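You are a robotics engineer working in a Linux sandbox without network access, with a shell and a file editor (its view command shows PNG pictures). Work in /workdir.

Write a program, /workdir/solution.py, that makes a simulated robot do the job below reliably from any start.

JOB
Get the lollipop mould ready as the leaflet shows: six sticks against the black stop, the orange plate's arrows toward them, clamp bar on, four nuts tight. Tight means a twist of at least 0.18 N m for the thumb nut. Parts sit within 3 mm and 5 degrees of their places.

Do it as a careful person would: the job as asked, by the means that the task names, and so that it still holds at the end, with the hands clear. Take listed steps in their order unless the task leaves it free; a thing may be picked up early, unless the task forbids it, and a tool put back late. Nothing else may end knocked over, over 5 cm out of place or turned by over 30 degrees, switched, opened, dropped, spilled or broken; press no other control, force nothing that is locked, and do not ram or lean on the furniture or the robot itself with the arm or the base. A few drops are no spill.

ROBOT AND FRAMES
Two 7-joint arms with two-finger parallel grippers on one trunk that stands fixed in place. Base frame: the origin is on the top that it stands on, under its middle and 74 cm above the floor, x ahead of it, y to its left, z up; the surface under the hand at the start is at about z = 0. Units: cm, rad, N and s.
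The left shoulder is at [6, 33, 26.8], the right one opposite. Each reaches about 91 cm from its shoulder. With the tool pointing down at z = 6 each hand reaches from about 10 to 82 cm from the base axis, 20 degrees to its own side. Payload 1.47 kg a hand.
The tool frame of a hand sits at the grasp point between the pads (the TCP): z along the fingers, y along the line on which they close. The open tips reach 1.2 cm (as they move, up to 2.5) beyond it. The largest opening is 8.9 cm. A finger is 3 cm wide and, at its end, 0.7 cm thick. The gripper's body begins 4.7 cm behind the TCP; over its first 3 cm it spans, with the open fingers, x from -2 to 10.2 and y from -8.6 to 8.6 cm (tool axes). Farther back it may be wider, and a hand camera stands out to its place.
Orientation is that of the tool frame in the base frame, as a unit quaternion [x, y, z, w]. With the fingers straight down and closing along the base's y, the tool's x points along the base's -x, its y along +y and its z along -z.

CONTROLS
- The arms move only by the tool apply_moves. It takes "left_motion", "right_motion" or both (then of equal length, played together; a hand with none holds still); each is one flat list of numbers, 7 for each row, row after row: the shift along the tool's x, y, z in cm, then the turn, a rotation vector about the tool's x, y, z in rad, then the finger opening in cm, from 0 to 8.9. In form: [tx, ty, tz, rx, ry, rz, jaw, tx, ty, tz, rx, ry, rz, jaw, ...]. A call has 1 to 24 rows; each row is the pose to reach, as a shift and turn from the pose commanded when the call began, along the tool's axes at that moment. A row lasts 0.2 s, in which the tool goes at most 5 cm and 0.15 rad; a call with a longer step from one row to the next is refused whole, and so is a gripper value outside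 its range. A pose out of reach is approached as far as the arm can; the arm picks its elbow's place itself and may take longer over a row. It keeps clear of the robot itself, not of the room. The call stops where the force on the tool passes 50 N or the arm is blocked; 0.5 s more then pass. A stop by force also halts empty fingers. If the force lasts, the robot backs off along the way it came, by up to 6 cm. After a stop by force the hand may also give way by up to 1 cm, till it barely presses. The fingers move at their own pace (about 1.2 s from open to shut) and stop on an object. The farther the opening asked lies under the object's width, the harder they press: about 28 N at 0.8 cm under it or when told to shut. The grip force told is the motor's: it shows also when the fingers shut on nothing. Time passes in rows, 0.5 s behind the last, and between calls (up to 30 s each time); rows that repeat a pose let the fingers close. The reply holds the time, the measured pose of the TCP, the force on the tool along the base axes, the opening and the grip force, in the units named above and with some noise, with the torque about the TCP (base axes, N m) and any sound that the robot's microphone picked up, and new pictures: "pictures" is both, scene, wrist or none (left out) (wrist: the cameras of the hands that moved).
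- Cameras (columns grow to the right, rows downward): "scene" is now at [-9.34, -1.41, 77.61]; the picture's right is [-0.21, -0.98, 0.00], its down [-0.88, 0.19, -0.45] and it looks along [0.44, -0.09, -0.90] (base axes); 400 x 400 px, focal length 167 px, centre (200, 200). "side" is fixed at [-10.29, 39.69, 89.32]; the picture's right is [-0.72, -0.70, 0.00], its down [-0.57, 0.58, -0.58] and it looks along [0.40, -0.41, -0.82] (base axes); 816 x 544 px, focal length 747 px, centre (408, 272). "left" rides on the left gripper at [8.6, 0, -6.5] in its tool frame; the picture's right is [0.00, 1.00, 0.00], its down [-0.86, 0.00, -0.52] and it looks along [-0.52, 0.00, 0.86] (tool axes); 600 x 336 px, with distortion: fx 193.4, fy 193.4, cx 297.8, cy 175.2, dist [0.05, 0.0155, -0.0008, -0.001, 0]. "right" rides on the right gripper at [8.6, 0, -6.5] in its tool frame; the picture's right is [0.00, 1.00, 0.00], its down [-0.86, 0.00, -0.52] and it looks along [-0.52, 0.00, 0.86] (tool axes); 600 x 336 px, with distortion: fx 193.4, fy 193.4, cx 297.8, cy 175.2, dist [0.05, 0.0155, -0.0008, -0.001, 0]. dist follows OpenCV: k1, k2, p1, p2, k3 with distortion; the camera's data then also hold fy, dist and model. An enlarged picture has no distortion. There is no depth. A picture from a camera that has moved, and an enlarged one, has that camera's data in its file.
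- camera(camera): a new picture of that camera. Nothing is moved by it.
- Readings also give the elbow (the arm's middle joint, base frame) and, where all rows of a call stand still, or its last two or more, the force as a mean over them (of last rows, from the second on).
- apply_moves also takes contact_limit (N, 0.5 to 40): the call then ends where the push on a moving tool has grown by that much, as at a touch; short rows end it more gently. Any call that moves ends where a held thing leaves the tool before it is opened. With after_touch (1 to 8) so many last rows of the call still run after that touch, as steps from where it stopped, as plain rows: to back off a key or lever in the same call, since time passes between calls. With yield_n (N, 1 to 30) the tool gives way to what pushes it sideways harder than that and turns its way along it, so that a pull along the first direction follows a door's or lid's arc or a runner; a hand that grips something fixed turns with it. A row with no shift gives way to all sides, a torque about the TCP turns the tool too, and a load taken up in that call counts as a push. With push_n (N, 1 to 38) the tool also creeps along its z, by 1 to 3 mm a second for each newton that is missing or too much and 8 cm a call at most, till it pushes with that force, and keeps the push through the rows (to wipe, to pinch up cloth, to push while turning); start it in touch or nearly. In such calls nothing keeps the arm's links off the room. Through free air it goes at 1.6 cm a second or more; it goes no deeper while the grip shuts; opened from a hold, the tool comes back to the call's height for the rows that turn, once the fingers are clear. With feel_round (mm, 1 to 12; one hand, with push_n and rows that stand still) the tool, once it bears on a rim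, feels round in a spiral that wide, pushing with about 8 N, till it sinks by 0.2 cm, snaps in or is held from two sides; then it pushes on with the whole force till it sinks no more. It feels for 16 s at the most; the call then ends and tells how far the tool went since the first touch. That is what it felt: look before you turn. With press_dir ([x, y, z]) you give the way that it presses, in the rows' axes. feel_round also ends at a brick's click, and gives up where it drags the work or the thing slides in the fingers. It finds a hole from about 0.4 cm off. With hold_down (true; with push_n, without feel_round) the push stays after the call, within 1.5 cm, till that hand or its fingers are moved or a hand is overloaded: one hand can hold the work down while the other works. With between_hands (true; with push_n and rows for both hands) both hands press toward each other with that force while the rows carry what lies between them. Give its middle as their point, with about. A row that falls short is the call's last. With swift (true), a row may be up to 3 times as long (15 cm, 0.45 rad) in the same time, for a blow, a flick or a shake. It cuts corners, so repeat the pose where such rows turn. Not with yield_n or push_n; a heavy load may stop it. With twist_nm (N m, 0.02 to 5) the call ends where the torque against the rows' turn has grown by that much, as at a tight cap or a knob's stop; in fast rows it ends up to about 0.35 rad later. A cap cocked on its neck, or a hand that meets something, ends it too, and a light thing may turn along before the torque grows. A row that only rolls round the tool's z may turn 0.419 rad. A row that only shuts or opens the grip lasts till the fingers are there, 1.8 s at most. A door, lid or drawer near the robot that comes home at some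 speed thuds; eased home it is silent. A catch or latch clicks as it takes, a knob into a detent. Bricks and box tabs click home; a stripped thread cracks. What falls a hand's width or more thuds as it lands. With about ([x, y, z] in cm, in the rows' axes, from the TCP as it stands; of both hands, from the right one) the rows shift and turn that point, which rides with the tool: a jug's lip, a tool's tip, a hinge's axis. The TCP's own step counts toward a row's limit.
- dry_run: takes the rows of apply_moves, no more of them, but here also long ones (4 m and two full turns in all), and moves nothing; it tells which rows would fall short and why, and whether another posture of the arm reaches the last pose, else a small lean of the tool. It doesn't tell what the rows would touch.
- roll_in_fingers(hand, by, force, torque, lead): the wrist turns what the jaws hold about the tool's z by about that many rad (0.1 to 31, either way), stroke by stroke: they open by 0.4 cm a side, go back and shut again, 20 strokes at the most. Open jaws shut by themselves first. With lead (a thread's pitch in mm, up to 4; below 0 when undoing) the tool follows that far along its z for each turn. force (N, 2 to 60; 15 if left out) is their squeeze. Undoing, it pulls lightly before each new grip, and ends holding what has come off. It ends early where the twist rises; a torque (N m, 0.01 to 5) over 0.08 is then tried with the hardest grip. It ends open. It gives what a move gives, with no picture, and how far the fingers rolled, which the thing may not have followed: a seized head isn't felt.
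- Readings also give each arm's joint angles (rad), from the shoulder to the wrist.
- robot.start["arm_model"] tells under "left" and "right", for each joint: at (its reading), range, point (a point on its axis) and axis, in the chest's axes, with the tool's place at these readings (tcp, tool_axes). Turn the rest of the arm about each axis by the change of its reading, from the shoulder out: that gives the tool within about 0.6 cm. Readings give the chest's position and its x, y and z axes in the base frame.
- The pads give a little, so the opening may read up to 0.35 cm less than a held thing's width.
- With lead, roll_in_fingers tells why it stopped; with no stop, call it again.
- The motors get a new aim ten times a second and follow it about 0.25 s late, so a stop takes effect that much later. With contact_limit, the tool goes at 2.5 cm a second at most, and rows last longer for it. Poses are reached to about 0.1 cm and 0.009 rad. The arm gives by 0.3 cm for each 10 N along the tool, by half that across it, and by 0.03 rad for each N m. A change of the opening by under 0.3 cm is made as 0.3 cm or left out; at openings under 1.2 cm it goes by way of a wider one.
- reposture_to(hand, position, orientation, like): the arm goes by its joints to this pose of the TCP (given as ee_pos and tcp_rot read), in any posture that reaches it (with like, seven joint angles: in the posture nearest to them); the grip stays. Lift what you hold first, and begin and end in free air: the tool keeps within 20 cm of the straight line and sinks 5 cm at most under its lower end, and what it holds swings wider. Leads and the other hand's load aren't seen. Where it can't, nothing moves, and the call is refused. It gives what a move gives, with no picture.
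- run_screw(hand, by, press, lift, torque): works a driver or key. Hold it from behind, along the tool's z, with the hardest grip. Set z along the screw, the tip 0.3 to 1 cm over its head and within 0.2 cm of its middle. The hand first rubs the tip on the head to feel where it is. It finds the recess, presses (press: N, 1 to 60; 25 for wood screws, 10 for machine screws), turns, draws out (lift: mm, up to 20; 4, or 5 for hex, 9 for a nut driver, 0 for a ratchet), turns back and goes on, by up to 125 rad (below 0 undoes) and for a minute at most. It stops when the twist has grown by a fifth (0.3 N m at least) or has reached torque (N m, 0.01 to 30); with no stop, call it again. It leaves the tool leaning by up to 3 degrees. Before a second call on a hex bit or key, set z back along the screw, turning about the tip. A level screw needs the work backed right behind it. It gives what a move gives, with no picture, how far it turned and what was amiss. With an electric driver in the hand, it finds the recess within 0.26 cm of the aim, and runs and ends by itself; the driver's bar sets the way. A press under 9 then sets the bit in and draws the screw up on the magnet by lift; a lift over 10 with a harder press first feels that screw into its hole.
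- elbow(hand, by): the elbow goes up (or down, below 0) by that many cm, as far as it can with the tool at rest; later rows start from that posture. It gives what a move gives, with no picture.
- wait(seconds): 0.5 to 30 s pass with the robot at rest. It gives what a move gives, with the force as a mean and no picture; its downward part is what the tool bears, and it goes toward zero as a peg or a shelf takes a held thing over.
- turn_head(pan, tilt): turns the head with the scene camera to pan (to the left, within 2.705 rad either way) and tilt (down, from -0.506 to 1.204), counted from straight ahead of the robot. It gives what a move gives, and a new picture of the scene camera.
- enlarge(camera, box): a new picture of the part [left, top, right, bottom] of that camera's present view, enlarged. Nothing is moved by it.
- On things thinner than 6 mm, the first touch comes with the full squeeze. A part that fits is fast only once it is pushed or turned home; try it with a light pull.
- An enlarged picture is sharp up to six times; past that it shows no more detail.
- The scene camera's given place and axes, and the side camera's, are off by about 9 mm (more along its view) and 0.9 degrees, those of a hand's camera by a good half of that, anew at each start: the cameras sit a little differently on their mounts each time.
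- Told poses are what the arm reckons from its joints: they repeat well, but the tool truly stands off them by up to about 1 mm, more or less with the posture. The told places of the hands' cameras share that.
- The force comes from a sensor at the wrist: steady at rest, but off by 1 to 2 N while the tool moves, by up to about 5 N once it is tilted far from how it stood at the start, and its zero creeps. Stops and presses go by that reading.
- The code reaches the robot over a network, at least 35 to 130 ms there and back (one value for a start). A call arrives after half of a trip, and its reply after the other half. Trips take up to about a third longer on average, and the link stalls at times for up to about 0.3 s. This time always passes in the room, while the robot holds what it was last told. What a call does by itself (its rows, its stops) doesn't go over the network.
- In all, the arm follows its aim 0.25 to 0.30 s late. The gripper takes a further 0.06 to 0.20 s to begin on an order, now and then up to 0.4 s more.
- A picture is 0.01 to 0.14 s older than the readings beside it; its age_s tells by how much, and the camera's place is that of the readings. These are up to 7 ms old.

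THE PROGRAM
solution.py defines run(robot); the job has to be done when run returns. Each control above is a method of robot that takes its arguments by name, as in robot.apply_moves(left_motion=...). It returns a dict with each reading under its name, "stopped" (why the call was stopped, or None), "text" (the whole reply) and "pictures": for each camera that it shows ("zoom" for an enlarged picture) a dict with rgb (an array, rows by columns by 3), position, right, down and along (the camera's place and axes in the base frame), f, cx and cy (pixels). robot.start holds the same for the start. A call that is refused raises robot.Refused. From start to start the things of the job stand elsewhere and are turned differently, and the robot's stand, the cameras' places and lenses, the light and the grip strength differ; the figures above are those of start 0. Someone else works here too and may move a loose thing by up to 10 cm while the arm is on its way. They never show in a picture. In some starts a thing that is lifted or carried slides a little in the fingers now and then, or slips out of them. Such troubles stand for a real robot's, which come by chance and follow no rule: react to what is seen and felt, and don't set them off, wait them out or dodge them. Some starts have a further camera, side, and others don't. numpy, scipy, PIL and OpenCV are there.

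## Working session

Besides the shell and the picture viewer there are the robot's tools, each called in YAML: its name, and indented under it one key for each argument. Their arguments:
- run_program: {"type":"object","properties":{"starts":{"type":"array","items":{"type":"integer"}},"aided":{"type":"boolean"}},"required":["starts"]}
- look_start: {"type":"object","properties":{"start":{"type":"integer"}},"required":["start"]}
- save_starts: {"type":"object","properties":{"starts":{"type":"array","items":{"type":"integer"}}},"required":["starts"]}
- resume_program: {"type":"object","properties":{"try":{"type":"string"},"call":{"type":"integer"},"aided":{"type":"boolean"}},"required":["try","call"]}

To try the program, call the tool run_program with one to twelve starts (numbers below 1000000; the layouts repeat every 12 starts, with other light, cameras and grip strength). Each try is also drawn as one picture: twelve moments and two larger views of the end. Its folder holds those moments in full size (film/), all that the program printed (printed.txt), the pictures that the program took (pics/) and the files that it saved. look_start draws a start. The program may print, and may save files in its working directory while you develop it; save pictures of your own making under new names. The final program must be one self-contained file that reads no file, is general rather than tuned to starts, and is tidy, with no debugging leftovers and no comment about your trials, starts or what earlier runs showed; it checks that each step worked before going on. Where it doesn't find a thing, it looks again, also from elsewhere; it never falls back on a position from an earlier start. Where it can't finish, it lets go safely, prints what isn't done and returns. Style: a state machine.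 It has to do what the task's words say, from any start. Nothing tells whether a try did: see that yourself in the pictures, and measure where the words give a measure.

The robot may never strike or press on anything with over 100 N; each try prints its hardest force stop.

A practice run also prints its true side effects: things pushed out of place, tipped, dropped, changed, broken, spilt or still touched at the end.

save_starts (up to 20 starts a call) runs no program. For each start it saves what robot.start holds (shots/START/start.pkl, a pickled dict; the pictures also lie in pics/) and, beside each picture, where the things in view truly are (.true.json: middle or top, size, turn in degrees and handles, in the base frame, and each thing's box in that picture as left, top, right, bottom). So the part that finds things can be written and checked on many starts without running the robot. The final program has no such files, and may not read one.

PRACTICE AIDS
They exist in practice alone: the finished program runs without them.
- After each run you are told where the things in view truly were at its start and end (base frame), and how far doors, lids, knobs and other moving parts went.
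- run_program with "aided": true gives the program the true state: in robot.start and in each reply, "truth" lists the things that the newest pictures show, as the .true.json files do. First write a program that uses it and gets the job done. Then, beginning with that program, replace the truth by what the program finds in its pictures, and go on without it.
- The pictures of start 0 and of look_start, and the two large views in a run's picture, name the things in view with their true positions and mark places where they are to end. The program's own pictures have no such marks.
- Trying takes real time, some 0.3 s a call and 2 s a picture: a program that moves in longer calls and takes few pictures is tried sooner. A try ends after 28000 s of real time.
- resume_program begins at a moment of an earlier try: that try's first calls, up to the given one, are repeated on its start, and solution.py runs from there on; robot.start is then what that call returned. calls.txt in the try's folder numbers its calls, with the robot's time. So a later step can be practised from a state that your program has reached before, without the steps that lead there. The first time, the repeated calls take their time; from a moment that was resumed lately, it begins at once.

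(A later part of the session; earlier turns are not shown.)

View /tmp/c.png

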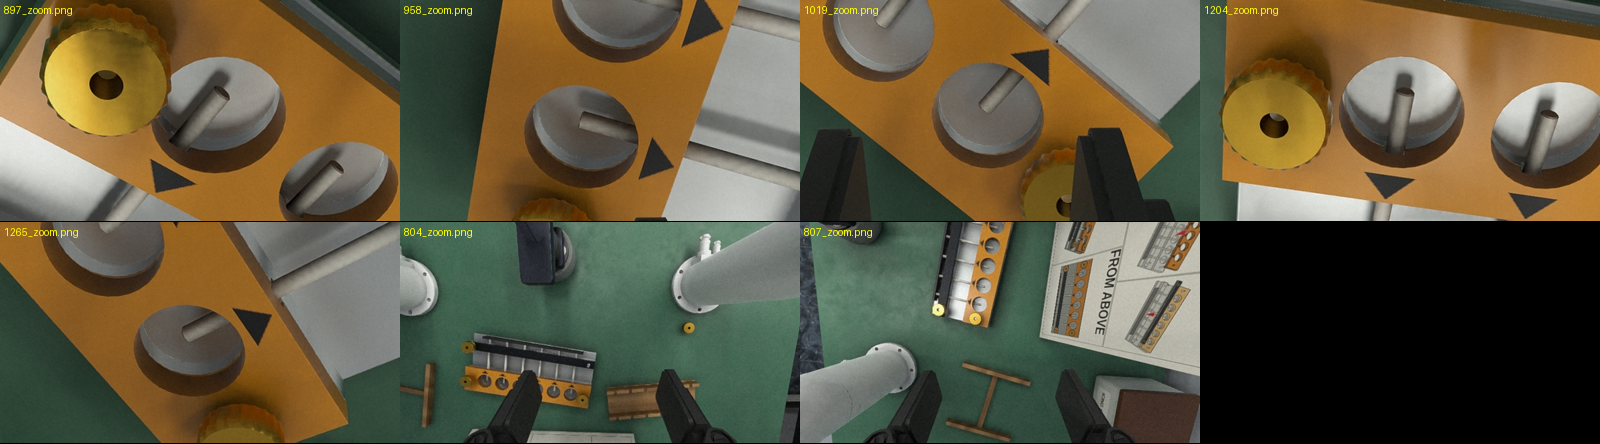

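```bash
cd /workdir && ls && wc -l src/*.py solution.py && cmp solution.py solution_v058.py && cat dev/mk.sh && cat dev/gaps.py && ls tries 2>/dev/null | tail -20
```

```text
__pycache__
dev
pics
runs
shots
solution.py
solution_v032.py
solution_v046.py
solution_v048.py
solution_v058.py
src
src_v1
src_v2
src_v3
src_v4
src_v5
src_v6
src_v7
start0
   108 src/a_geometry.py
   106 src/b_kinematics.py
   360 src/c_vision.py
   206 src/d_parts.py
   312 src/e_arm.py
   104 src/f_driver.py
   720 src/g_job.py
  1922 solution.py
  3838 total
#!/bin/bash
cd /workdir; python3 -c "
import glob
open('dev/main.py','w').write('\n\n\n'.join(open(f).read().strip('\n') for f in sorted(glob.glob('src/[a-z]_*.py')))+'\n')"
if [ -n "$1" ]; then cat dev/main.py dev/hooks.py dev/$1.py > solution.py; else cp dev/main.py solution.py; fi
python3 -m py_compile solution.py; wc -l dev/main.py; date
import numpy as np
def rep(tag, mould, sticks, plate, bar, nuts):
    nuts=np.array(nuts,float); c=(nuts.mean(0)*4+np.array(mould))/5
    P=nuts-nuts.mean(0); w,v=np.linalg.eigh(P.T@P); ey=v[:,1]; ex=v[:,0]
    if ex@(np.array(plate)-c)<0: ex=-ex
    ey=np.array([-ex[1],ex[0]]); R=np.array([ex,ey])
    S=np.array(sorted([R@(np.array(s)-c) for s in sticks],key=lambda p:p[1]))
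    print(tag,'gap mm',np.round(10*(S[:,0]+0.9),1),'side mm',np.round(10*(S[:,1]-4*(np.arange(6)-2.5)),1),
          'plate',np.round(10*(R@(np.array(plate)-c)-(3.9,0)),1),'bar',np.round(10*(R@(np.array(bar)-c)-(-3.9,0)),1))
```

```bash
cd /workdir && cat src/g_job.py
```

```text
# ----------------------------------------------------------------------------------------- job

# Places (x, y toward the hand's own side, yaw) from which a hand looks over the table.
STATIONS = [(30, 14, 0.3), (30, 42, 0.5), (24, -4, 0), (32, 24, 1.5), (30, -4, -1.4), (32, 50, 1.4)]
# Views of the mould (y on it, yaw, lean, distance) that tell where a camera sits on its hand.
CALIBRATION_VIEWS = [(0, 0, 0.3, 24), (-7, 0.9, 0, 20), (7, 1.8, 0, 20), (0, 2.8, 0.25, 20)]
# Circles on which a part that rests on its studs is moved round till its holes find them.
WIGGLES = (0.08, 0.15, 0.22, 0.3, 0.4, 0.15)
# How far a stud has to stand from an arm's base and from the mast for a hand to turn its nut.
BASE_ROOM, MAST_ROOM = 14.0, 10.5
BASE_GIRTH = 9.5        # How far from the axis of an arm's base a part can be lifted freely.
# A finger's outer side: how far out from its pad, and how far back from its tip.
FINGER_PROFILE = [(0, 0), (0.35, 0), (0.7, 0), (1.1, 1.0), (2.0, 2.6), (3.0, 2.6)]
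PLAY = 0.12             # How far a stick may stand off the stop before it is slid back.
TRIES = 10              # For each step.


class Step:
    """One part to put on: where it belongs on the mould, and where it is let go."""

    def __init__(self, name, part, place, yaw=0.0):
        self.name, self.part, self.seat = name, part, flat(place, yaw)
        self.failures = 0
        self.rolls = 0
        self.pushes = 0
        self.in_place = False


class Job:
    """A state machine: each state is a method that returns the next state."""

    def __init__(self, robot):
        self.robot = robot
        self.left, self.right = Arm(robot, "left"), Arm(robot, "right")
        self.left.other, self.right.other = self.right, self.left
        self.arm = self.left
        self.todo = [Step(f"stick {n}", STICK, (STOP_FACE + 5, y, 2.0), np.pi / 2)
                     for n, y in enumerate(SLOTS, 1)]
        self.todo += [Step(PLATE.name, PLATE, (3.9, 0, 2.0)), Step(BAR.name, BAR, (-3.9, 0, 2.3))]
        self.todo += [Step(f"nut {n}", NUT, (x, y, NUT_START))
                      for n, (x, y) in enumerate(STUDS, 1)]
        self.done = []
        self.mould = None       # Its pose.
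        self.home = None        # Where it stood before it was slid to make room.
        self.slides = 0
        self.assembly = MOULD   # Its shape, with all that has been put on.
        self.views = []         # Pictures of the table since the last search began.
        self.known = []         # Poses of loose parts of the kind that is needed now.
        self.loose = None       # The one of them that is being fetched.
        self.astray = []        # The pose of a part that has missed its place.
        self.missed = []        # Poses of the tool at which it did not get a part.
        self.grip = None        # The tool's pose in that part's frame.
        self.width = 0.0        # The part's, between the pads.
        self.holding = False
        self.askew = False      # Whether the part has turned or slid in the fingers.
        self.on_stud = False    # Whether it is a nut that has been left on its stud.
        self.gaps = np.zeros(len(SLOTS))    # Between each stick and the stop, as last seen.

    def run(self):
        state = self.prepare
        while state:
            try:
                state = state()
            except (Trouble, self.robot.Refused) as trouble:
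                if state in (self.give_up, self.finish):
                    break
                print(f"{self.step.name}: {trouble}")
                self.step.failures += 1
                state = self.recover if self.step.failures < TRIES else self.give_up
        left = [step for step, off in zip(self.done, self.gaps) if off > 0.3] + self.todo
        print("Not done: " + ", ".join(step.name for step in left) if left
              else "The mould is ready.")

    @property
    def step(self):
        return self.todo[0]

    @property
    def part(self):
        return self.step.part

    @property
    def seat(self):
        return self.seat_of(self.step)

    def seat_of(self, step):
        """Where that step's part is to go, in the base frame."""
        seat = level(self.mould @ step.seat)
        return raised(seat, step.seat[2, 3] - seat[2, 3])

    # States

    def prepare(self):
        """Clears the view with both arms and finds the mould."""
        arms = [self.left, self.right]
        for arm in arms[::-1] if self.right.tool[1, 3] < -25 else arms:
            arm.park()
        self.find_mould()
        self.take_turn(self.arm)
        return self.make_room

    def make_room(self):
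        """Drags the mould a little if a stud stands too near to the robot for a hand.

        The hand takes the leading end, if it can, and holds that just clear of the table.
        """
        if self.slides >= 3 or self.room_round(self.mould) > 0.3:
            return self.find
        if self.home is None or gap(self.home, self.mould) > 5:
            self.home = self.mould
        self.slides += 1
        goal = self.roomier_place()
        if self.room_round(goal) < self.room_round(self.mould) + 0.3:
            return self.find
        ways = list(product((self.arm, self.arm.other), MOULD.grips()))
        ahead = (inverse(self.mould) @ goal)[1, 3]
        scores = [min(0.5, *arm.rate([self.mould @ grip, goal @ grip])[1])
                  * (3 if ahead * grip[1, 3] > 4 else 1) for arm, grip in ways]
        arm, grip = ways[np.argmax(scores)]
        self.take_turn(arm)
        arm.fingers(BLOCK_WIDTH + 1.2)
        arm.travel(raised(self.mould @ grip, 8), [self.mould @ grip, goal @ grip])
        self.track_mould()
        arm.move(raised(self.mould @ grip, 8), raised(self.mould @ grip, 4))
        if arm.feel(self.mould @ grip, 5, step=0.3):
            raise Trouble("the fingers met something on the way down to the mould")
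        arm.fingers(BLOCK_WIDTH - 0.9)
        arm.follow([raised(arm.aim, 0.5)])
        arm.feel(raised(goal @ grip, 0.5), 30, step=0.2)
        arm.follow([raised(arm.aim, -0.5)])
        self.mould = level(arm.tool @ inverse(grip))
        arm.fingers(BLOCK_WIDTH + 1.2)
        arm.rise(CRUISE_HEIGHT)
        self.track_mould()
        return self.make_room

    def find(self):
        """Finds a loose part for this step and settles the hand and the grip for it."""
        hands = [self.right, self.left] if isinstance(self.part, Strip) else [self.left, self.right]
        wanted = sum(step.part is self.part for step in self.todo) if self.part is NUT else 1
        for arm in hands[::-1] if self.step.failures % 4 == 3 else hands:
            if not self.known:
                self.take_turn(arm)
                self.known = self.survey(self.part, wanted + 9 * (self.step.failures >= 3))
        if not self.known:
            raise Trouble("no such part is in sight")
        self.width = self.part.size[0]
        arm, self.grip, index, turn = self.choose_grip(hands)
        self.loose = spun(self.known.pop(index), turn)
        self.take_turn(arm)
        return self.approach

    def approach(self):
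        """Goes above the part and looks at it closely."""
        arm, part = self.arm, self.part
        pick = self.loose @ self.grip
        arm.fingers(self.width + part.room + 2 * (part is BAR))
        self.go_above(pick)
        views = arm.look_twice(part.corners(self.loose, 1.5))
        self.views += views
        if part is NUT:
            fit = WHOLE_NUT.locate(apply(self.loose, (0, 0, 1)), views)
            if fit.support > 0.55 and not self.is_on_already(fit.place) and (
                    tilt_of(fit.place) > 0.3 or self.cramp(pick[None]) > 0.4):
                self.loose, self.missed = fit.place, self.missed[:-1]
                return self.roll_over
        fit = best_fit(part, self.loose, part.spread(1.0, 0.4), part.spread(1.3, 1.5, 0.2), views,
                       floor=-part.bottom)
        if fit.support < part.least_support or self.is_on_already(fit.place) or (
                part is PLATE and angle_between(PLATE.by_arrows(fit.place, views), fit.place) > 1):
            raise Trouble("it is not where it was seen")
        self.missed.pop()
        above_table = fit.place[2, 3] + part.bottom
        self.loose = raised(fit.place, -above_table * (above_table < 0.25))
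        return self.pick

    def roll_over(self):
        """Takes a toppled or hemmed-in nut to open ground, and rolls it toward upright there."""
        self.step.rolls += 1
        if self.step.rolls > TRIES:
            raise Trouble("it does not stay upright")
        self.loose, self.grip, self.width, goal = self.choose_roll()
        self.go_above(self.loose @ self.grip)
        self.missed.pop()
        self.askew = True
        self.pick()
        self.loose = goal
        self.put_back()
        self.astray = [flat(goal[:3, 3] - (0, 0, 1), 0)]
        return self.recover

    def pick(self):
        """Takes the part, where the fingers have room, and lifts it."""
        arm, part = self.arm, self.part
        grips = np.array([shifted(self.grip, (0, y, 0)) for y in part.shifts])
        self.grip = grips[np.argmin(self.hindrance(self.loose @ grips) + 0.1 * np.abs(part.shifts))]
        pick = self.loose @ self.grip
        pick = raised(pick, self.overlap(pick))
        self.missed.append(pick)
        clear = max(CARRY_HEIGHT - pick[2, 3], part.top - part.tip_height + 1.5)
        arm.move(raised(pick, clear + 1.5), raised(pick, clear), jaw=self.width + part.room)
        if arm.feel(pick, 5, step=0.3):
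            if arm.tool[2, 3] > pick[2, 3] + 0.45:
                raise Trouble("the fingers met something on the way down")
            arm.move(raised(arm.aim, 0.1))
        arm.fingers(max(0, self.width - 0.9))
        if not self.has_hold():
            raise Trouble("the fingers did not get hold of it")
        x, _, z = apply(inverse(self.loose @ self.grip), arm.tool[:3, 3])
        self.grip = self.grip @ pose((x, 0, z))
        aside = self.way_out()
        self.loose = shifted(self.loose, aside)
        if arm.feel(raised(shifted(arm.aim, aside), 1.5), 7, step=0.5):
            self.check_hold()
            self.on_stud = part is NUT and gap(self.loose, self.seat) < 2
            raise Trouble("it does not come up with the fingers")
        self.holding, self.missed = True, self.missed[:-1]
        width, length = part.size
        arm.load = [(*apply(inverse(self.grip), (0, y, 0)), width / 2 + 2)
                    for y in np.linspace(-1, 1, 5) * (length - width) / 2]
        arm.rise(CARRY_HEIGHT)
        self.check_hold()
        if isinstance(part, Strip):
            self.measure_grip()
        return self.carry

    def carry(self):
        """Brings the part over its place, and measures that place."""
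        arm, part = self.arm, self.part
        arm.rise(CARRY_HEIGHT)
        q, scores = arm.rate([spun(self.seat, turn) @ self.grip for turn in part.turns])
        turn = part.turns[np.argmax(np.minimum(scores, 0.6) - 0.04 * np.abs(q[:, 6] - arm.q[6]))]
        self.step.seat = spun(self.step.seat, turn)
        put = self.seat @ self.grip
        above = raised(put, max(CARRY_HEIGHT - put[2, 3], 3))
        if part is PLATE:       # It would hide the mould from there.
            above = arm.first_good([shifted(above, out * self.mould[:3, 0]) for out in (7, 4, 0)])
        arm.travel(above, [put])
        self.measure_grip()
        before = self.mould
        self.track_mould()
        if gap(before, self.mould) > 2:
            return self.carry
        return self.lay if part is STICK else self.lower

    def lay(self):
        """Lays a stick in its grooves and slides it against the stop.

        Fingers that hold it off its middle may come down on the comb; it then sinks in by itself.
        """
        arm, away = self.arm, self.mould[:3, 0]
        offset = away @ (self.seat @ self.grip - self.seat)[:3, 3]
        spare = np.clip(0.25 - offset / 2, 0.15, 0.45) + 0.3 * (self.step.failures % 2)
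        put = shifted(self.seat, spare * away) @ self.grip
        on_comb = self.overlap(put) > 0.75
        if on_comb:
            put = shifted(put, (0.15 - spare) * away)
        arm.move(raised(put, arm.aim[2, 3] - put[2, 3]), raised(put, 1.3))
        arm.feel(raised(put, -0.3), 3, step=0.2)
        height = arm.tool[2, 3] - put[2, 3]
        self.check_hold()
        if height > (1.1 if on_comb else 0.65):
            raise Trouble(f"it came to rest {10 * height:.0f} mm too high")
        if not on_comb:
            arm.move(raised(arm.aim, 0.08))
            at_stop = shifted(arm.aim, -spare * away)
            for _ in range(3):
                arm.feel(shifted(at_stop, -0.55 * away), 2, step=0.06)
                if away @ (arm.tool - at_stop)[:3, 3] < 0.07:
                    break
            if height > 0.3:
                arm.feel(raised(arm.aim, -height), 3)
        self.let_go()
        arm.rise(CRUISE_HEIGHT)
        return self.inspect

    def lower(self):
        """Lowers a part with holes onto its studs."""
        arm, part = self.arm, self.part
        put = self.seat @ self.grip
        arm.move(raised(put, arm.aim[2, 3] - put[2, 3]),
                 raised(put, STUD_TOP + 0.6 - self.seat[2, 3]))
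        arm.feel(raised(put, -0.3), 3, step=0.12 if part is NUT else 0.2)
        allowed = 0.15 if part is NUT else 0.6
        for radius in WIGGLES:
            if arm.tool[2, 3] - put[2, 3] > allowed and self.has_hold():
                arm.wiggle(radius, 4)
        height = arm.tool[2, 3] - put[2, 3]
        self.check_hold()
        if height > (allowed if part is NUT else 0.9):
            raise Trouble(f"it came to rest {10 * height:.0f} mm too high")
        self.let_go()
        self.on_stud = part is NUT
        arm.rise(CRUISE_HEIGHT)
        return self.screw if part is NUT else self.inspect

    def screw(self):
        """Turns the nut down its stud and tightens it."""
        self.step.seat[2, 3] = NUT_START
        arm, first, sweep, posture = self.choose_sweep()
        self.take_turn(arm)
        start = flat(self.seat[:3, 3], first) @ NUT_GRIP
        arm.fingers(NUT.size[0] + NUT.room)
        arm.travel(raised(start, CRUISE_HEIGHT - start[2, 3]), [start], posture)
        self.on_stud = False
        driver = Driver(arm, self.check_place()[:3, 3], first, sweep)
        self.on_stud = True
        driver.take_hold()
        driver.run_down()
        driver.tighten()
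        arm.rise(CRUISE_HEIGHT)
        self.step.seat[2, 3] = NUT_SEAT
        return self.inspect

    def inspect(self):
        """Looks at the part that has just been put on."""
        self.check_place()
        self.step.in_place = True
        return self.check_sticks if self.part is NUT else self.next_step

    def check_sticks(self):
        """Looks whether a jolt has shaken a stick off the stop."""
        if self.step.failures < TRIES - 2:
            self.gaps = self.measure_gaps()
            if self.gaps.max() > PLAY and self.step.pushes < len(SLOTS):
< truncated lines 326-451 >
... room."""
        toll = 0.25 * sum(np.minimum(self.overlap(tools, spare), 1) for spare in (0.1, 0.45))
        if self.part is NUT:
            points = self.finger_points(tools)[:, 18:]      # Without those that touch the nut.
            met = taken_up(self.views, np.maximum(points, (-np.inf, -np.inf, 1.2)))
            toll += 0.3 * self.overlap(tools) + 0.5 * ramp(
                np.sum(met & (points[..., 2] < 2.4), 1), 0, 10)
        return toll

    def hindrance(self, tools):
        """A toll for cramped picks, and for such as have failed."""
        toll = self.cramp(tools)
        for missed in self.missed:
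            toll += 0.3 * ((np.linalg.norm((tools - missed)[:, :2, 3], axis=1) < 1)
                           & (tools[:, :3, 0] @ missed[:3, 0] > 0.9))
        return toll

    def way_out(self):
        """The level shift that takes the part clear of an arm's base, if it lies close to one."""
        outs = np.vstack([(self.part.corners(self.loose) - arm.chain.shoulder) * (1, 1, 0)
                          for arm in (self.left, self.right)])
        distances = np.linalg.norm(outs, axis=1)
        return unit(outs[np.argmin(distances)]) * np.clip(BASE_GIRTH - distances.min(), 0, 2.5)

    def choose_grip(self, hands):
        """The arm, grip, known part and turn of it with which both pick and put are easiest.

        A part that lies on the mould goes first, and one that was missed before goes last.
        """
        part, options = self.part, []
        ways = list(product(range(len(self.known)), part.turns))
        places = np.array([spun(self.known[index], turn) for index, turn in ways])
        order = -2.0 * MOULD.covers(self.mould, places[:, :3, 3], 0.5)
        for missed in self.missed:
            order += 0.3 * (np.linalg.norm((places - missed)[:, :2, 3], axis=1) < 1.5)
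        for arm, grip in product(hands, part.grips()):
            lean = abs(lean_of(grip))
            strain = lean * (0.3 + 0.04 * abs(grip[1, 3])) + 2 * max(0, lean - 0.5)
            costs = order + strain + 0.25 * (arm is not hands[0])
            if options and max(option[0] for option in options) > 0.33 - costs.min():
                continue
            put = arm.rate([spun(self.seat, turn) @ grip for turn in part.turns])[1].max()
            q, picks = arm.rate(places @ grip)
            scores = np.minimum(picks, min(put, 0.4)) + 0.02 * picks - 0.015 * np.abs(q[:, 6])
            scores -= costs + self.hindrance(places @ grip)
            options += [(score, arm, grip, *way) for score, pick, way in zip(scores, picks, ways)
                        if min(pick, put) > 0.05]
        if not options:
            raise Trouble("no hand can take it to its place")
        return max(options, key=lambda option: option[0])[1:]

    def choose_roll(self):
        """Level axes at the nut, a grip in them, its width, and where to take those axes."""
        ground, tilt, axis = self.open_ground(), tilt_of(self.loose), self.loose[:3, 2]
        axes = flat(self.loose[:3, 3], np.arctan2(axis[0], -axis[1]))
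        goals = [tipped(raised(ground, height), rest - tilt) for rest, height in WHOLE_NUT.rests]
        turns = NUT.turns[::2] if np.sin(tilt) < 0.25 else [0]
        options = [self.best_roll([spun(axes, turn) for turn in turns], NUT.size[0], goals, 0)]
        if abs(np.cos(tilt)) < 0.25:    # On its rim it can also be taken by its faces.
            options.append(self.best_roll([axes @ flat((0, 0.25, 0), np.pi / 2)], NUT.top,
                                          [spun(raised(ground, axes[2, 3]), np.pi / 2)], 1))
        score, *choice = max(options, key=lambda option: option[0])
        if score < -5:
            raise Trouble(f"the {self.arm.side} hand cannot get it to open ground")
        return choice

    def best_roll(self, frames, width, goals, quarters):
        """Rates the grips in these frames; each goal leaves one more quarter turn to be made."""
        def merits(tools):
            margins = self.arm.rate(tools)[1]
            possible = (margins > 0.05) & (tools[:, 2, 2] < -np.cos(WHOLE_NUT.stroke[0] + 0.05))
            possible &= ~self.lies_over_mould(tools)
            return np.where(possible, np.minimum(margins, 0.4), -9) - self.hindrance(tools)

        self.width = width
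        ways = list(product((0, 0.3, 0.7, *WHOLE_NUT.stroke), (0, 0.6, -0.6, 1.15, -1.15), (1, -1)))
        grips = np.array([WHOLE_NUT.grip(*way) for way in ways])
        picks = np.array([merits(frame @ grips) for frame in frames])
        puts = np.array([merits(goal @ grips) - 0.4 * left
                         for left, goal in enumerate(goals, quarters)])
        scores = picks.max(0) + puts.max(0) - np.abs(ways) @ (0.1, 0.05, 0)
        way = np.argmax(scores)
        return (scores[way], frames[picks[:, way].argmax()], grips[way], width,
                goals[puts[:, way].argmax()])

    def open_ground(self):
        """A pose on bare table, near the nut, at which the hand has room to roll it over."""
        places = np.array(list(product(range(12, 41, 3), range(-48, 49, 3), [1.2])))
        round_about = np.vstack([circle((0, 0, 0), radius, 16)[:, :3] for radius in (1, 3, 5)])
        distances = np.linalg.norm(places - self.loose[:3, 3], axis=1)
        costs = 0.004 * distances + taken_up(self.views, places[:, None] + round_about).sum(1) / 6
        best = np.repeat(np.argsort(costs)[:60], 8)
        spots = np.array([flat(place, turn * np.pi / 4) for turn, place in enumerate(places[best])])
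        ends = [spots @ WHOLE_NUT.grip(lean, 1.15) for lean in WHOLE_NUT.stroke]
        scores = np.min([self.arm.rate(tools)[1] - self.overlap(tools, 3)
                         - self.lies_over_mould(tools) for tools in ends], 0)
        return raised(spots[np.argmax(np.minimum(scores, 0.6) - costs[best])], -1.2)

    def choose_sweep(self):
        """The arm, and its stretch of yaws, with which this nut is turned down soonest."""
        self.arm.other.mould = self.mould
        for margin in (0.2, 0, -0.4):       # The robot's own guard has the last word.
            options = [(arm, *sweep) for arm in (self.arm, self.arm.other)
                       for sweep in Driver.sweeps(arm, self.seat[:3, 3], margin)]
            if options:
                return min(options, key=lambda way: 2.6 / way[2] + (way[0] is not self.arm))
        raise Trouble("no hand has room to turn it")

    def room_round(self, mould):
        """How much more room the studs leave than the hands need."""
        studs = apply(mould, np.c_[STUDS, np.zeros(4)])[:, :2]
        return min(np.linalg.norm(studs - place[:2], axis=1).min() - room for place, room in (
            (self.left.chain.shoulder, BASE_ROOM), (self.right.chain.shoulder, BASE_ROOM),
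            (np.zeros(2), MAST_ROOM)))

    def roomier_place(self):
        """The nearest place on bare table, within 4 cm of its home, with room round the studs."""
        middle, things = self.mould[:3, 3], np.zeros((0, 3))
        self.hover()
        for jaw in (2, WIDE_OPEN):      # The fingers hide different things.
            self.arm.fingers(jaw)
            view = self.arm.look(MOULD.corners(self.mould, 8))
            rgb, _, points = view.plan(middle[:2] - 24, middle[:2] + 24, 0, 4)
            taken = (colours(rgb)["any"] > 0.5) & view.shows(points, [MOULD.hull(self.mould, 1)])
            things = np.r_[things, points[cv2.erode(taken.astype(np.uint8), np.ones((3, 3))) > 0]]
        moves = [(x, y, turn) for x in np.arange(-4, 4.1, 0.5) for y in np.arange(-4, 4.1, 0.5)
                 for turn in np.arange(-0.24, 0.25, 0.06) if np.hypot(x, y) <= 4]
        places = [spun(shifted(self.home, (x, y, 0)), turn) for x, y, turn in moves]
        merits = [min(self.room_round(place), 1.5) - 0.1 * np.linalg.norm([x, y, 10 * turn])
                  - 0.6 * MOULD.covers(place, things, 3).any()
                  for place, (x, y, turn) in zip(places, moves)]
        return next((places[index] for index in np.argsort(merits)[::-1]
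                     if not MOULD.covers(places[index], things, 1.1).any()), self.mould)

    # Eyes

    def hover(self):
        """Takes the camera high over the mould."""
        arm, middle, yaw = self.arm, self.mould[:3, 3], yaw_of(self.mould)
        arm.travel(arm.first_good([arm.camera_at(middle, 30, yaw + turn, 0.4)
                                   for turn in (0, 0.5, -0.5, 1, -1)]))

    def overviews(self, first):
        """Pairs of wide pictures: of the mould if something has gone wrong, then of the table."""
        arm = self.arm
        if self.step.failures and self.mould is not None:
            self.hover()
            yield arm.look_twice()
        for x, y, yaw in STATIONS[first:] + STATIONS[:first]:
            views = []
            for back in (0, 6):
                arm.travel(arm.first_good([downward((x - back + out, arm.sign * (y - back), 27),
                                                    arm.sign * (yaw + turn), 0.4)
                                           for out in (0, 5) for turn in (0, 0.5, -0.5)]))
                views.append(arm.look())
            yield views

    def survey(self, part, wanted):
        """Looks over the table, from one place after another, till enough loose parts are found."""
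        found, self.views = [], []
        if not self.holding:
            self.arm.fingers(WIDE_OPEN)
        for views in self.overviews(1 if isinstance(part, Strip) else 0):
            self.views += views
            for fit in sightings(views, part):
                if (part is MOULD or not self.is_on_already(fit.place)) and all(
                        np.hypot(*(fit.place - other)[:2, 3]) > 1.5 for other in found):
                    found.append(PLATE.by_arrows(fit.place, views) if part is PLATE else fit.place)
            if len(found) >= wanted:
                break
        return found

    def is_on_already(self, place):
        """Whether this is where an earlier step has put a part of the kind that is needed now."""
        return any(np.hypot(*(place - self.mould @ step.seat)[:2, 3]) < 1.5
                   for step in self.done if step.part is self.part)

    def find_mould(self):
        mould, self.arm.mould = self.survey(MOULD, 1), None
        if not mould:
            raise Trouble("the mould is not in sight")
        self.mould = self.arm.mould = flat((*mould[0][:2, 3], 0), yaw_of(mould[0]))

    def calibrate(self):
        """Finds where the camera really sits on the hand, from several views of the mould."""
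        arm, fits = self.arm, []
        arm.fingers(WIDE_OPEN)
        for y, yaw, lean, distance in CALIBRATION_VIEWS:
            arm.travel(arm.first_good([
                arm.camera_at(apply(self.mould, (0, arm.sign * y + aside, 2)), distance + more,
                              yaw_of(self.mould) + arm.sign * (yaw + turn), lean)
                for more in (0, 4) for aside in (0, -5, 5) for turn in (0, 0.3, -0.3)]))
            view = arm.look(MOULD.corners(self.mould, 1.5))
            fit = Fit(self.assembly, self.mould, (1.6, 1.6, 1.3, 0.015, 0.015, 0.05), [view])
            if fit.support > 0.6:
                fits.append(fit)
                arm.mount, self.mould, error = true_mount(fits, arm.told_mount)
        if len(fits) < 3 or error > 0.002:
            arm.mount = arm.told_mount
            self.find_mould()
            raise Trouble("the views of the mould do not agree")
        arm.calibrated = True

    def track_mould(self):
        """Measures the mould anew from where the hand is; looks for it if it is not there."""
        arm = self.arm
        hidden = [self.part.hull(arm.tool @ inverse(self.grip))] if self.holding else []
        fit = best_fit(self.assembly, level(self.mould), (0.3, 0.3, 0.15, 0.002, 0.002, 0.015),
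                       (1.8, 1.8, 0.2, 0.002, 0.002, 0.1),
                       [arm.look(MOULD.corners(self.mould, 1))], hidden)
        if fit.support < 0.5:
            self.find_mould()
            raise Trouble("the mould was not where it had been")
        self.mould = arm.mould = fit.place

    def measure_grip(self):
        """Measures how the part lies in the fingers."""
        arm, part = self.arm, self.part
        arm.settle()
        guess = arm.tool @ inverse(self.grip)
        views = [arm.look([point for point in part.corners(guess, 1.5 if part is STICK else 0.5)
                           if apply(inverse(arm.tool), point)[0] > -7])]
        fit = best_fit(part, guess, *part.in_hand, views)
        self.check_hold()
        slip = np.abs(part.corners(fit.place) - part.corners(guess)).max()
        if (fit.support < 0.55 or slip > 0.8) and self.step.failures < TRIES / 2:
            self.askew = True
            raise Trouble("it has moved in the fingers")
        if fit.support > 0.5:
            self.grip = inverse(fit.place) @ arm.tool

    def measure_gaps(self):
        """How far each stick's end stands off the stop, seen with its black face behind."""
        arm, target, yaw = self.arm, apply(self.mould, (-6.5, 0, 2)), yaw_of(self.mould)
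        arm.travel(arm.first_good([arm.camera_at(target, distance, yaw + arm.sign * turn, 0.15)
                                   for distance in (25, 29) for turn in (3.0, 2.7, 3.4, 2.4)]))
        self.track_mould()
        offs = np.arange(-0.2, 0.7, 0.02)
        points = apply(self.mould, [[(STOP_FACE + off, y, 2.2) for off in offs] for y in SLOTS])
        view = arm.look(points.reshape(-1, 3))
        tones = sample(view.tone, view.project(points)).mean(-1)
        halfway = (tones.min(1) + tones.max(1)) / 2
        return offs[np.argmax(tones > halfway[:, None], 1)] * view.shows(points).all(1)

    def check_place(self):
        """Makes sure that the part sits where it belongs, and returns its pose."""
        part, seat = self.part, self.seat
        views = self.arm.look_twice(part.corners(seat, 1.5))
        fit = best_fit(part, seat, part.spread(0.4, 0.3), part.spread(1.2, 1.5, 0.15), views,
                       self.assembly.solid(self.mould), floor=min(seat[2, 3], NUT_SEAT))
        if fit.support < part.least_support:
            raise Trouble("it is not to be seen in its place")
        if not self.is_seated(fit.place):
            self.track_mould()      # It may have moved along with the part.
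        if not self.is_seated(fit.place):
            self.astray = [fit.place]
            raise Trouble("it does not sit right")
        return fit.place

    def is_seated(self, place):
        """A part that is down on its studs is in place even if it has dragged the mould a bit."""
        part = self.part
        ends = [(0, side * part.size[1] / 2, part.top) for side in (-1, 1)]
        miss = apply(place, ends) - apply(self.seat, ends)
        aside, above = (0.2, 0.4) if part is STICK else (0.7, 0.3)
        return np.abs(miss[:, :2]).max() < aside and miss[:, 2].max() < above


def run(robot):
    Job(robot).run()
```

```bash
cd /workdir && sed -n 322,455p src/g_job.py
```

```text
        """Looks whether a jolt has shaken a stick off the stop."""
        if self.step.failures < TRIES - 2:
            self.gaps = self.measure_gaps()
            if self.gaps.max() > PLAY and self.step.pushes < len(SLOTS):
                return self.push_stick
        return self.next_step

    def push_stick(self):
        """Takes the stick that is farthest off, between plate and bar, and slides it back."""
        self.step.pushes += 1
        stick, off, away = self.done[self.gaps.argmax()], self.gaps.max(), self.mould[:3, 0]
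        print(f"{stick.name}: it stands {10 * off:.1f} mm off the stop")
        place = shifted(self.seat_of(stick), 0.2 * away)
        picks = [spun(place, turn) @ next(STICK.grips()) for turn in STICK.turns]
        arm = max(self.arm, self.arm.other, key=lambda arm: min(0.2, arm.rate(picks)[1].max()))
        self.take_turn(arm)
        pick = arm.first_good(picks)
        arm.fingers(STICK.size[0] + 1.0)
        arm.travel(raised(pick, CRUISE_HEIGHT - pick[2, 3]), [pick])
        arm.move(raised(pick, 3.6))
        if arm.feel(pick, 4, step=0.3):
            raise Trouble("the fingers met something on the way down to a stick")
        arm.fingers(0)
        arm.feel(shifted(arm.aim, -(off + 0.1) * away), 3, step=0.06)
        arm.fingers(STICK.size[0] + 1.0)
        arm.rise(CRUISE_HEIGHT)
        return self.check_sticks

    def next_step(self):
        """Counts the part as a piece of the mould from now on."""
        step = self.todo.pop(0)
        self.done.append(step)
        self.on_stud = False
        self.assembly = self.assembly.joined(step.part, step.seat)
        if not self.todo:
            return self.finish
        if self.part is not step.part:
            self.known, self.missed = [], []
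        if isinstance(step.part, Strip):
            self.track_mould()
        return self.make_room

    def recover(self):
        """Starts the step again from wherever the trouble has left it."""
        if self.holding and self.has_hold():
            return self.put_back if self.askew or self.step.failures % 4 == 3 else self.carry
        self.let_go()
        self.arm.rise(CRUISE_HEIGHT)
        if self.on_stud:
            return self.check_sticks if self.step.in_place else self.screw
        self.known, self.astray = self.astray, []
        return self.make_room if self.mould is not None else self.prepare

    def put_back(self):
        """Sets down what is held where it came from."""
        arm, pick = self.arm, self.loose @ self.grip
        if np.hypot(*(arm.aim - pick)[:2, 3]) > 1 or angle_between(arm.aim, pick) > 0.1:
            height = CRUISE_HEIGHT if isinstance(self.part, Strip) else CARRY_HEIGHT
            arm.rise(height)
            arm.travel(raised(pick, height - pick[2, 3]), [pick])
        arm.feel(raised(pick, -0.3), 4, step=0.3)
        if not self.askew:
            self.missed.append(pick)
        self.let_go()
        return self.recover

    def give_up(self):
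        """Sets down what is held: where it came from, or else right here."""
        if self.holding and self.has_hold():
            try:
                self.put_back()
            except Trouble:
                self.arm.feel(raised(self.arm.aim, -self.arm.aim[2, 3]), 4, step=0.3)
        self.let_go()
        return self.finish

    def finish(self):
        """Takes the hand clear of the work."""
        self.arm.park()

    # Hands

    def take_turn(self, arm):
        """Makes this the working arm."""
        if arm is not self.arm:
            self.arm.park()
            self.arm = arm
        arm.mould = self.mould
        if not arm.calibrated:
            self.calibrate()

    def go_above(self, pick):
        """The pick counts as missed until the caller knows better."""
        self.missed.append(pick)
        self.arm.travel(raised(pick, CRUISE_HEIGHT - pick[2, 3]), [pick])
        if not self.arm.in_reach(self.arm.straight([pick], 1.0)):
            raise Trouble(f"the {self.arm.side} hand cannot get down to it")

    def has_hold(self):
        return abs(self.arm.width - self.width) < 0.3 and self.arm.jaw < self.width

    def check_hold(self):
        if not self.has_hold():
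            raise Trouble("it slipped out of the fingers")

    def let_go(self):
        self.arm.fingers(max(self.arm.jaw, self.width + (0.55 if self.part is BAR else 0.9)))
        self.holding, self.askew, self.arm.load = False, False, []

    def finger_points(self, tools):
        """Points on the shutting fingers, at these poses."""
        width, room = self.width, self.part.room
        points = [(x, side * ((width + room) / 2 + y), fingertip(width) - back, 1)
                  for y, back in [(0.1 - room / 2, 0), *FINGER_PROFILE]
                  for x in np.linspace(-1.5, 1.5, 9) for side in (-1, 1)]
        return (np.array(points) @ np.swapaxes(tools, -1, -2))[..., :3]

    def overlap(self, tools, spare=0.0):
        """How far the fingers would reach into the table or the mould at these poses."""
        points = self.finger_points(tools)
        ground = self.assembly.height_at(apply(inverse(self.mould), points), spare)
        return np.maximum(0, ground + 0.08 - points[..., 2]).max(-1)

    def lies_over_mould(self, tools):
        """At which of these poses the hand leans so far that its body could touch the mould."""
        body = tools[:, None, :3, 3] - np.array([[3], [10], [17]]) * tools[:, None, :3, 2]
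        return (tools[:, 2, 2] > -0.7) & MOULD.covers(self.mould, body, 6).any(1)

    def cramp(self, tools):
        """A toll for picks at which the mould, or whatever is near a nut, leaves little room."""
        toll = 0.25 * sum(np.minimum(self.overlap(tools, spare), 1) for spare in (0.1, 0.45))
        if self.part is NUT:
            points = self.finger_points(tools)[:, 18:]      # Without those that touch the nut.
            met = taken_up(self.views, np.maximum(points, (-np.inf, -np.inf, 1.2)))
```

```bash
cd /workdir && ls runs | tail -30; ls runs/058_start236 | head; cat runs/058_start236/printed.txt; ls dev
```

```text
048_start218
048_start219
048_start220
048_start221
048_start222
048_start223
048_start224
048_start225
048_start226
048_start227
049_start221
050_start221
051_start221
052_start221
053_start221
055_start221
056_start221
057_start221
058_start228
058_start229
058_start230
058_start231
058_start232
058_start233
058_start234
058_start235
058_start236
058_start237
058_start238
058_start239
calls.txt
film
film.png
pics
printed.txt
solution.py
nut 2: the fingers did not get hold of it
nut 2: it is not where it was seen
nut 4: the left hand cannot get down to it
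nut 4: the left hand cannot get down to it
nut 4: the left hand finds no way to [16.1 30.5 12. ]
nut 4: the left hand cannot get down to it
nut 4: it is not where it was seen
nut 4: it is not where it was seen
nut 4: it is not where it was seen
nut 4: the left hand finds no way to [16.2 31.  12. ]
nut 4: it is not where it was seen
nut 4: it is not where it was seen
Not done: nut 4
b0.png
b1.png
b2.png
c2.py
e1.py
e10.py
e11.py
e12.py
e2.py
e3.py
e4.py
e5.py
e6.py
e9.py
ed.py
efit.py
endstate.py
fit0.py
fit1.pkl
fit1.py
fit2.pkl
fit2.py
gaps.py
grid.py
hooks.py
kin0.py
kin1.py
kin2.py
kin3.py
lib.py
m1.png
m2.png
m3.png
main.py
map1.py
map2.py
mk.sh
mock.py
mont.py
mounts.pkl
o1.txt
o2.txt
ortho.py
p1.py
p_nut.py
scenes.png
showlog.py
st.py
stress.py
summ.py
t_collect.py
t_dev.py
t_drop.py
t_map.py
t_none.py
t_pos.py
t_room.py
t_sq.py
t_x.py
tb.sh
tr.sh
track.py
track2.py
truths.py
v1.py
v2.py
v3.py
v4.py
v5.py
v6.py
w1.py
w2.py
w3.py
w4.py
w5.py
w6.py
w7.py
w8.py
x1.py
x2.py
x3.py
x4.py
x5.py
x6.py
x7.py
x8.py
xlib.py
y1.py
y2.py
y3.py
y4.py
y5.py
y6.py
y7.py
y8.py
y9.py
z1.py
z2.py
z3.py
z4.py
z5.py
z6.py
z7.py
```

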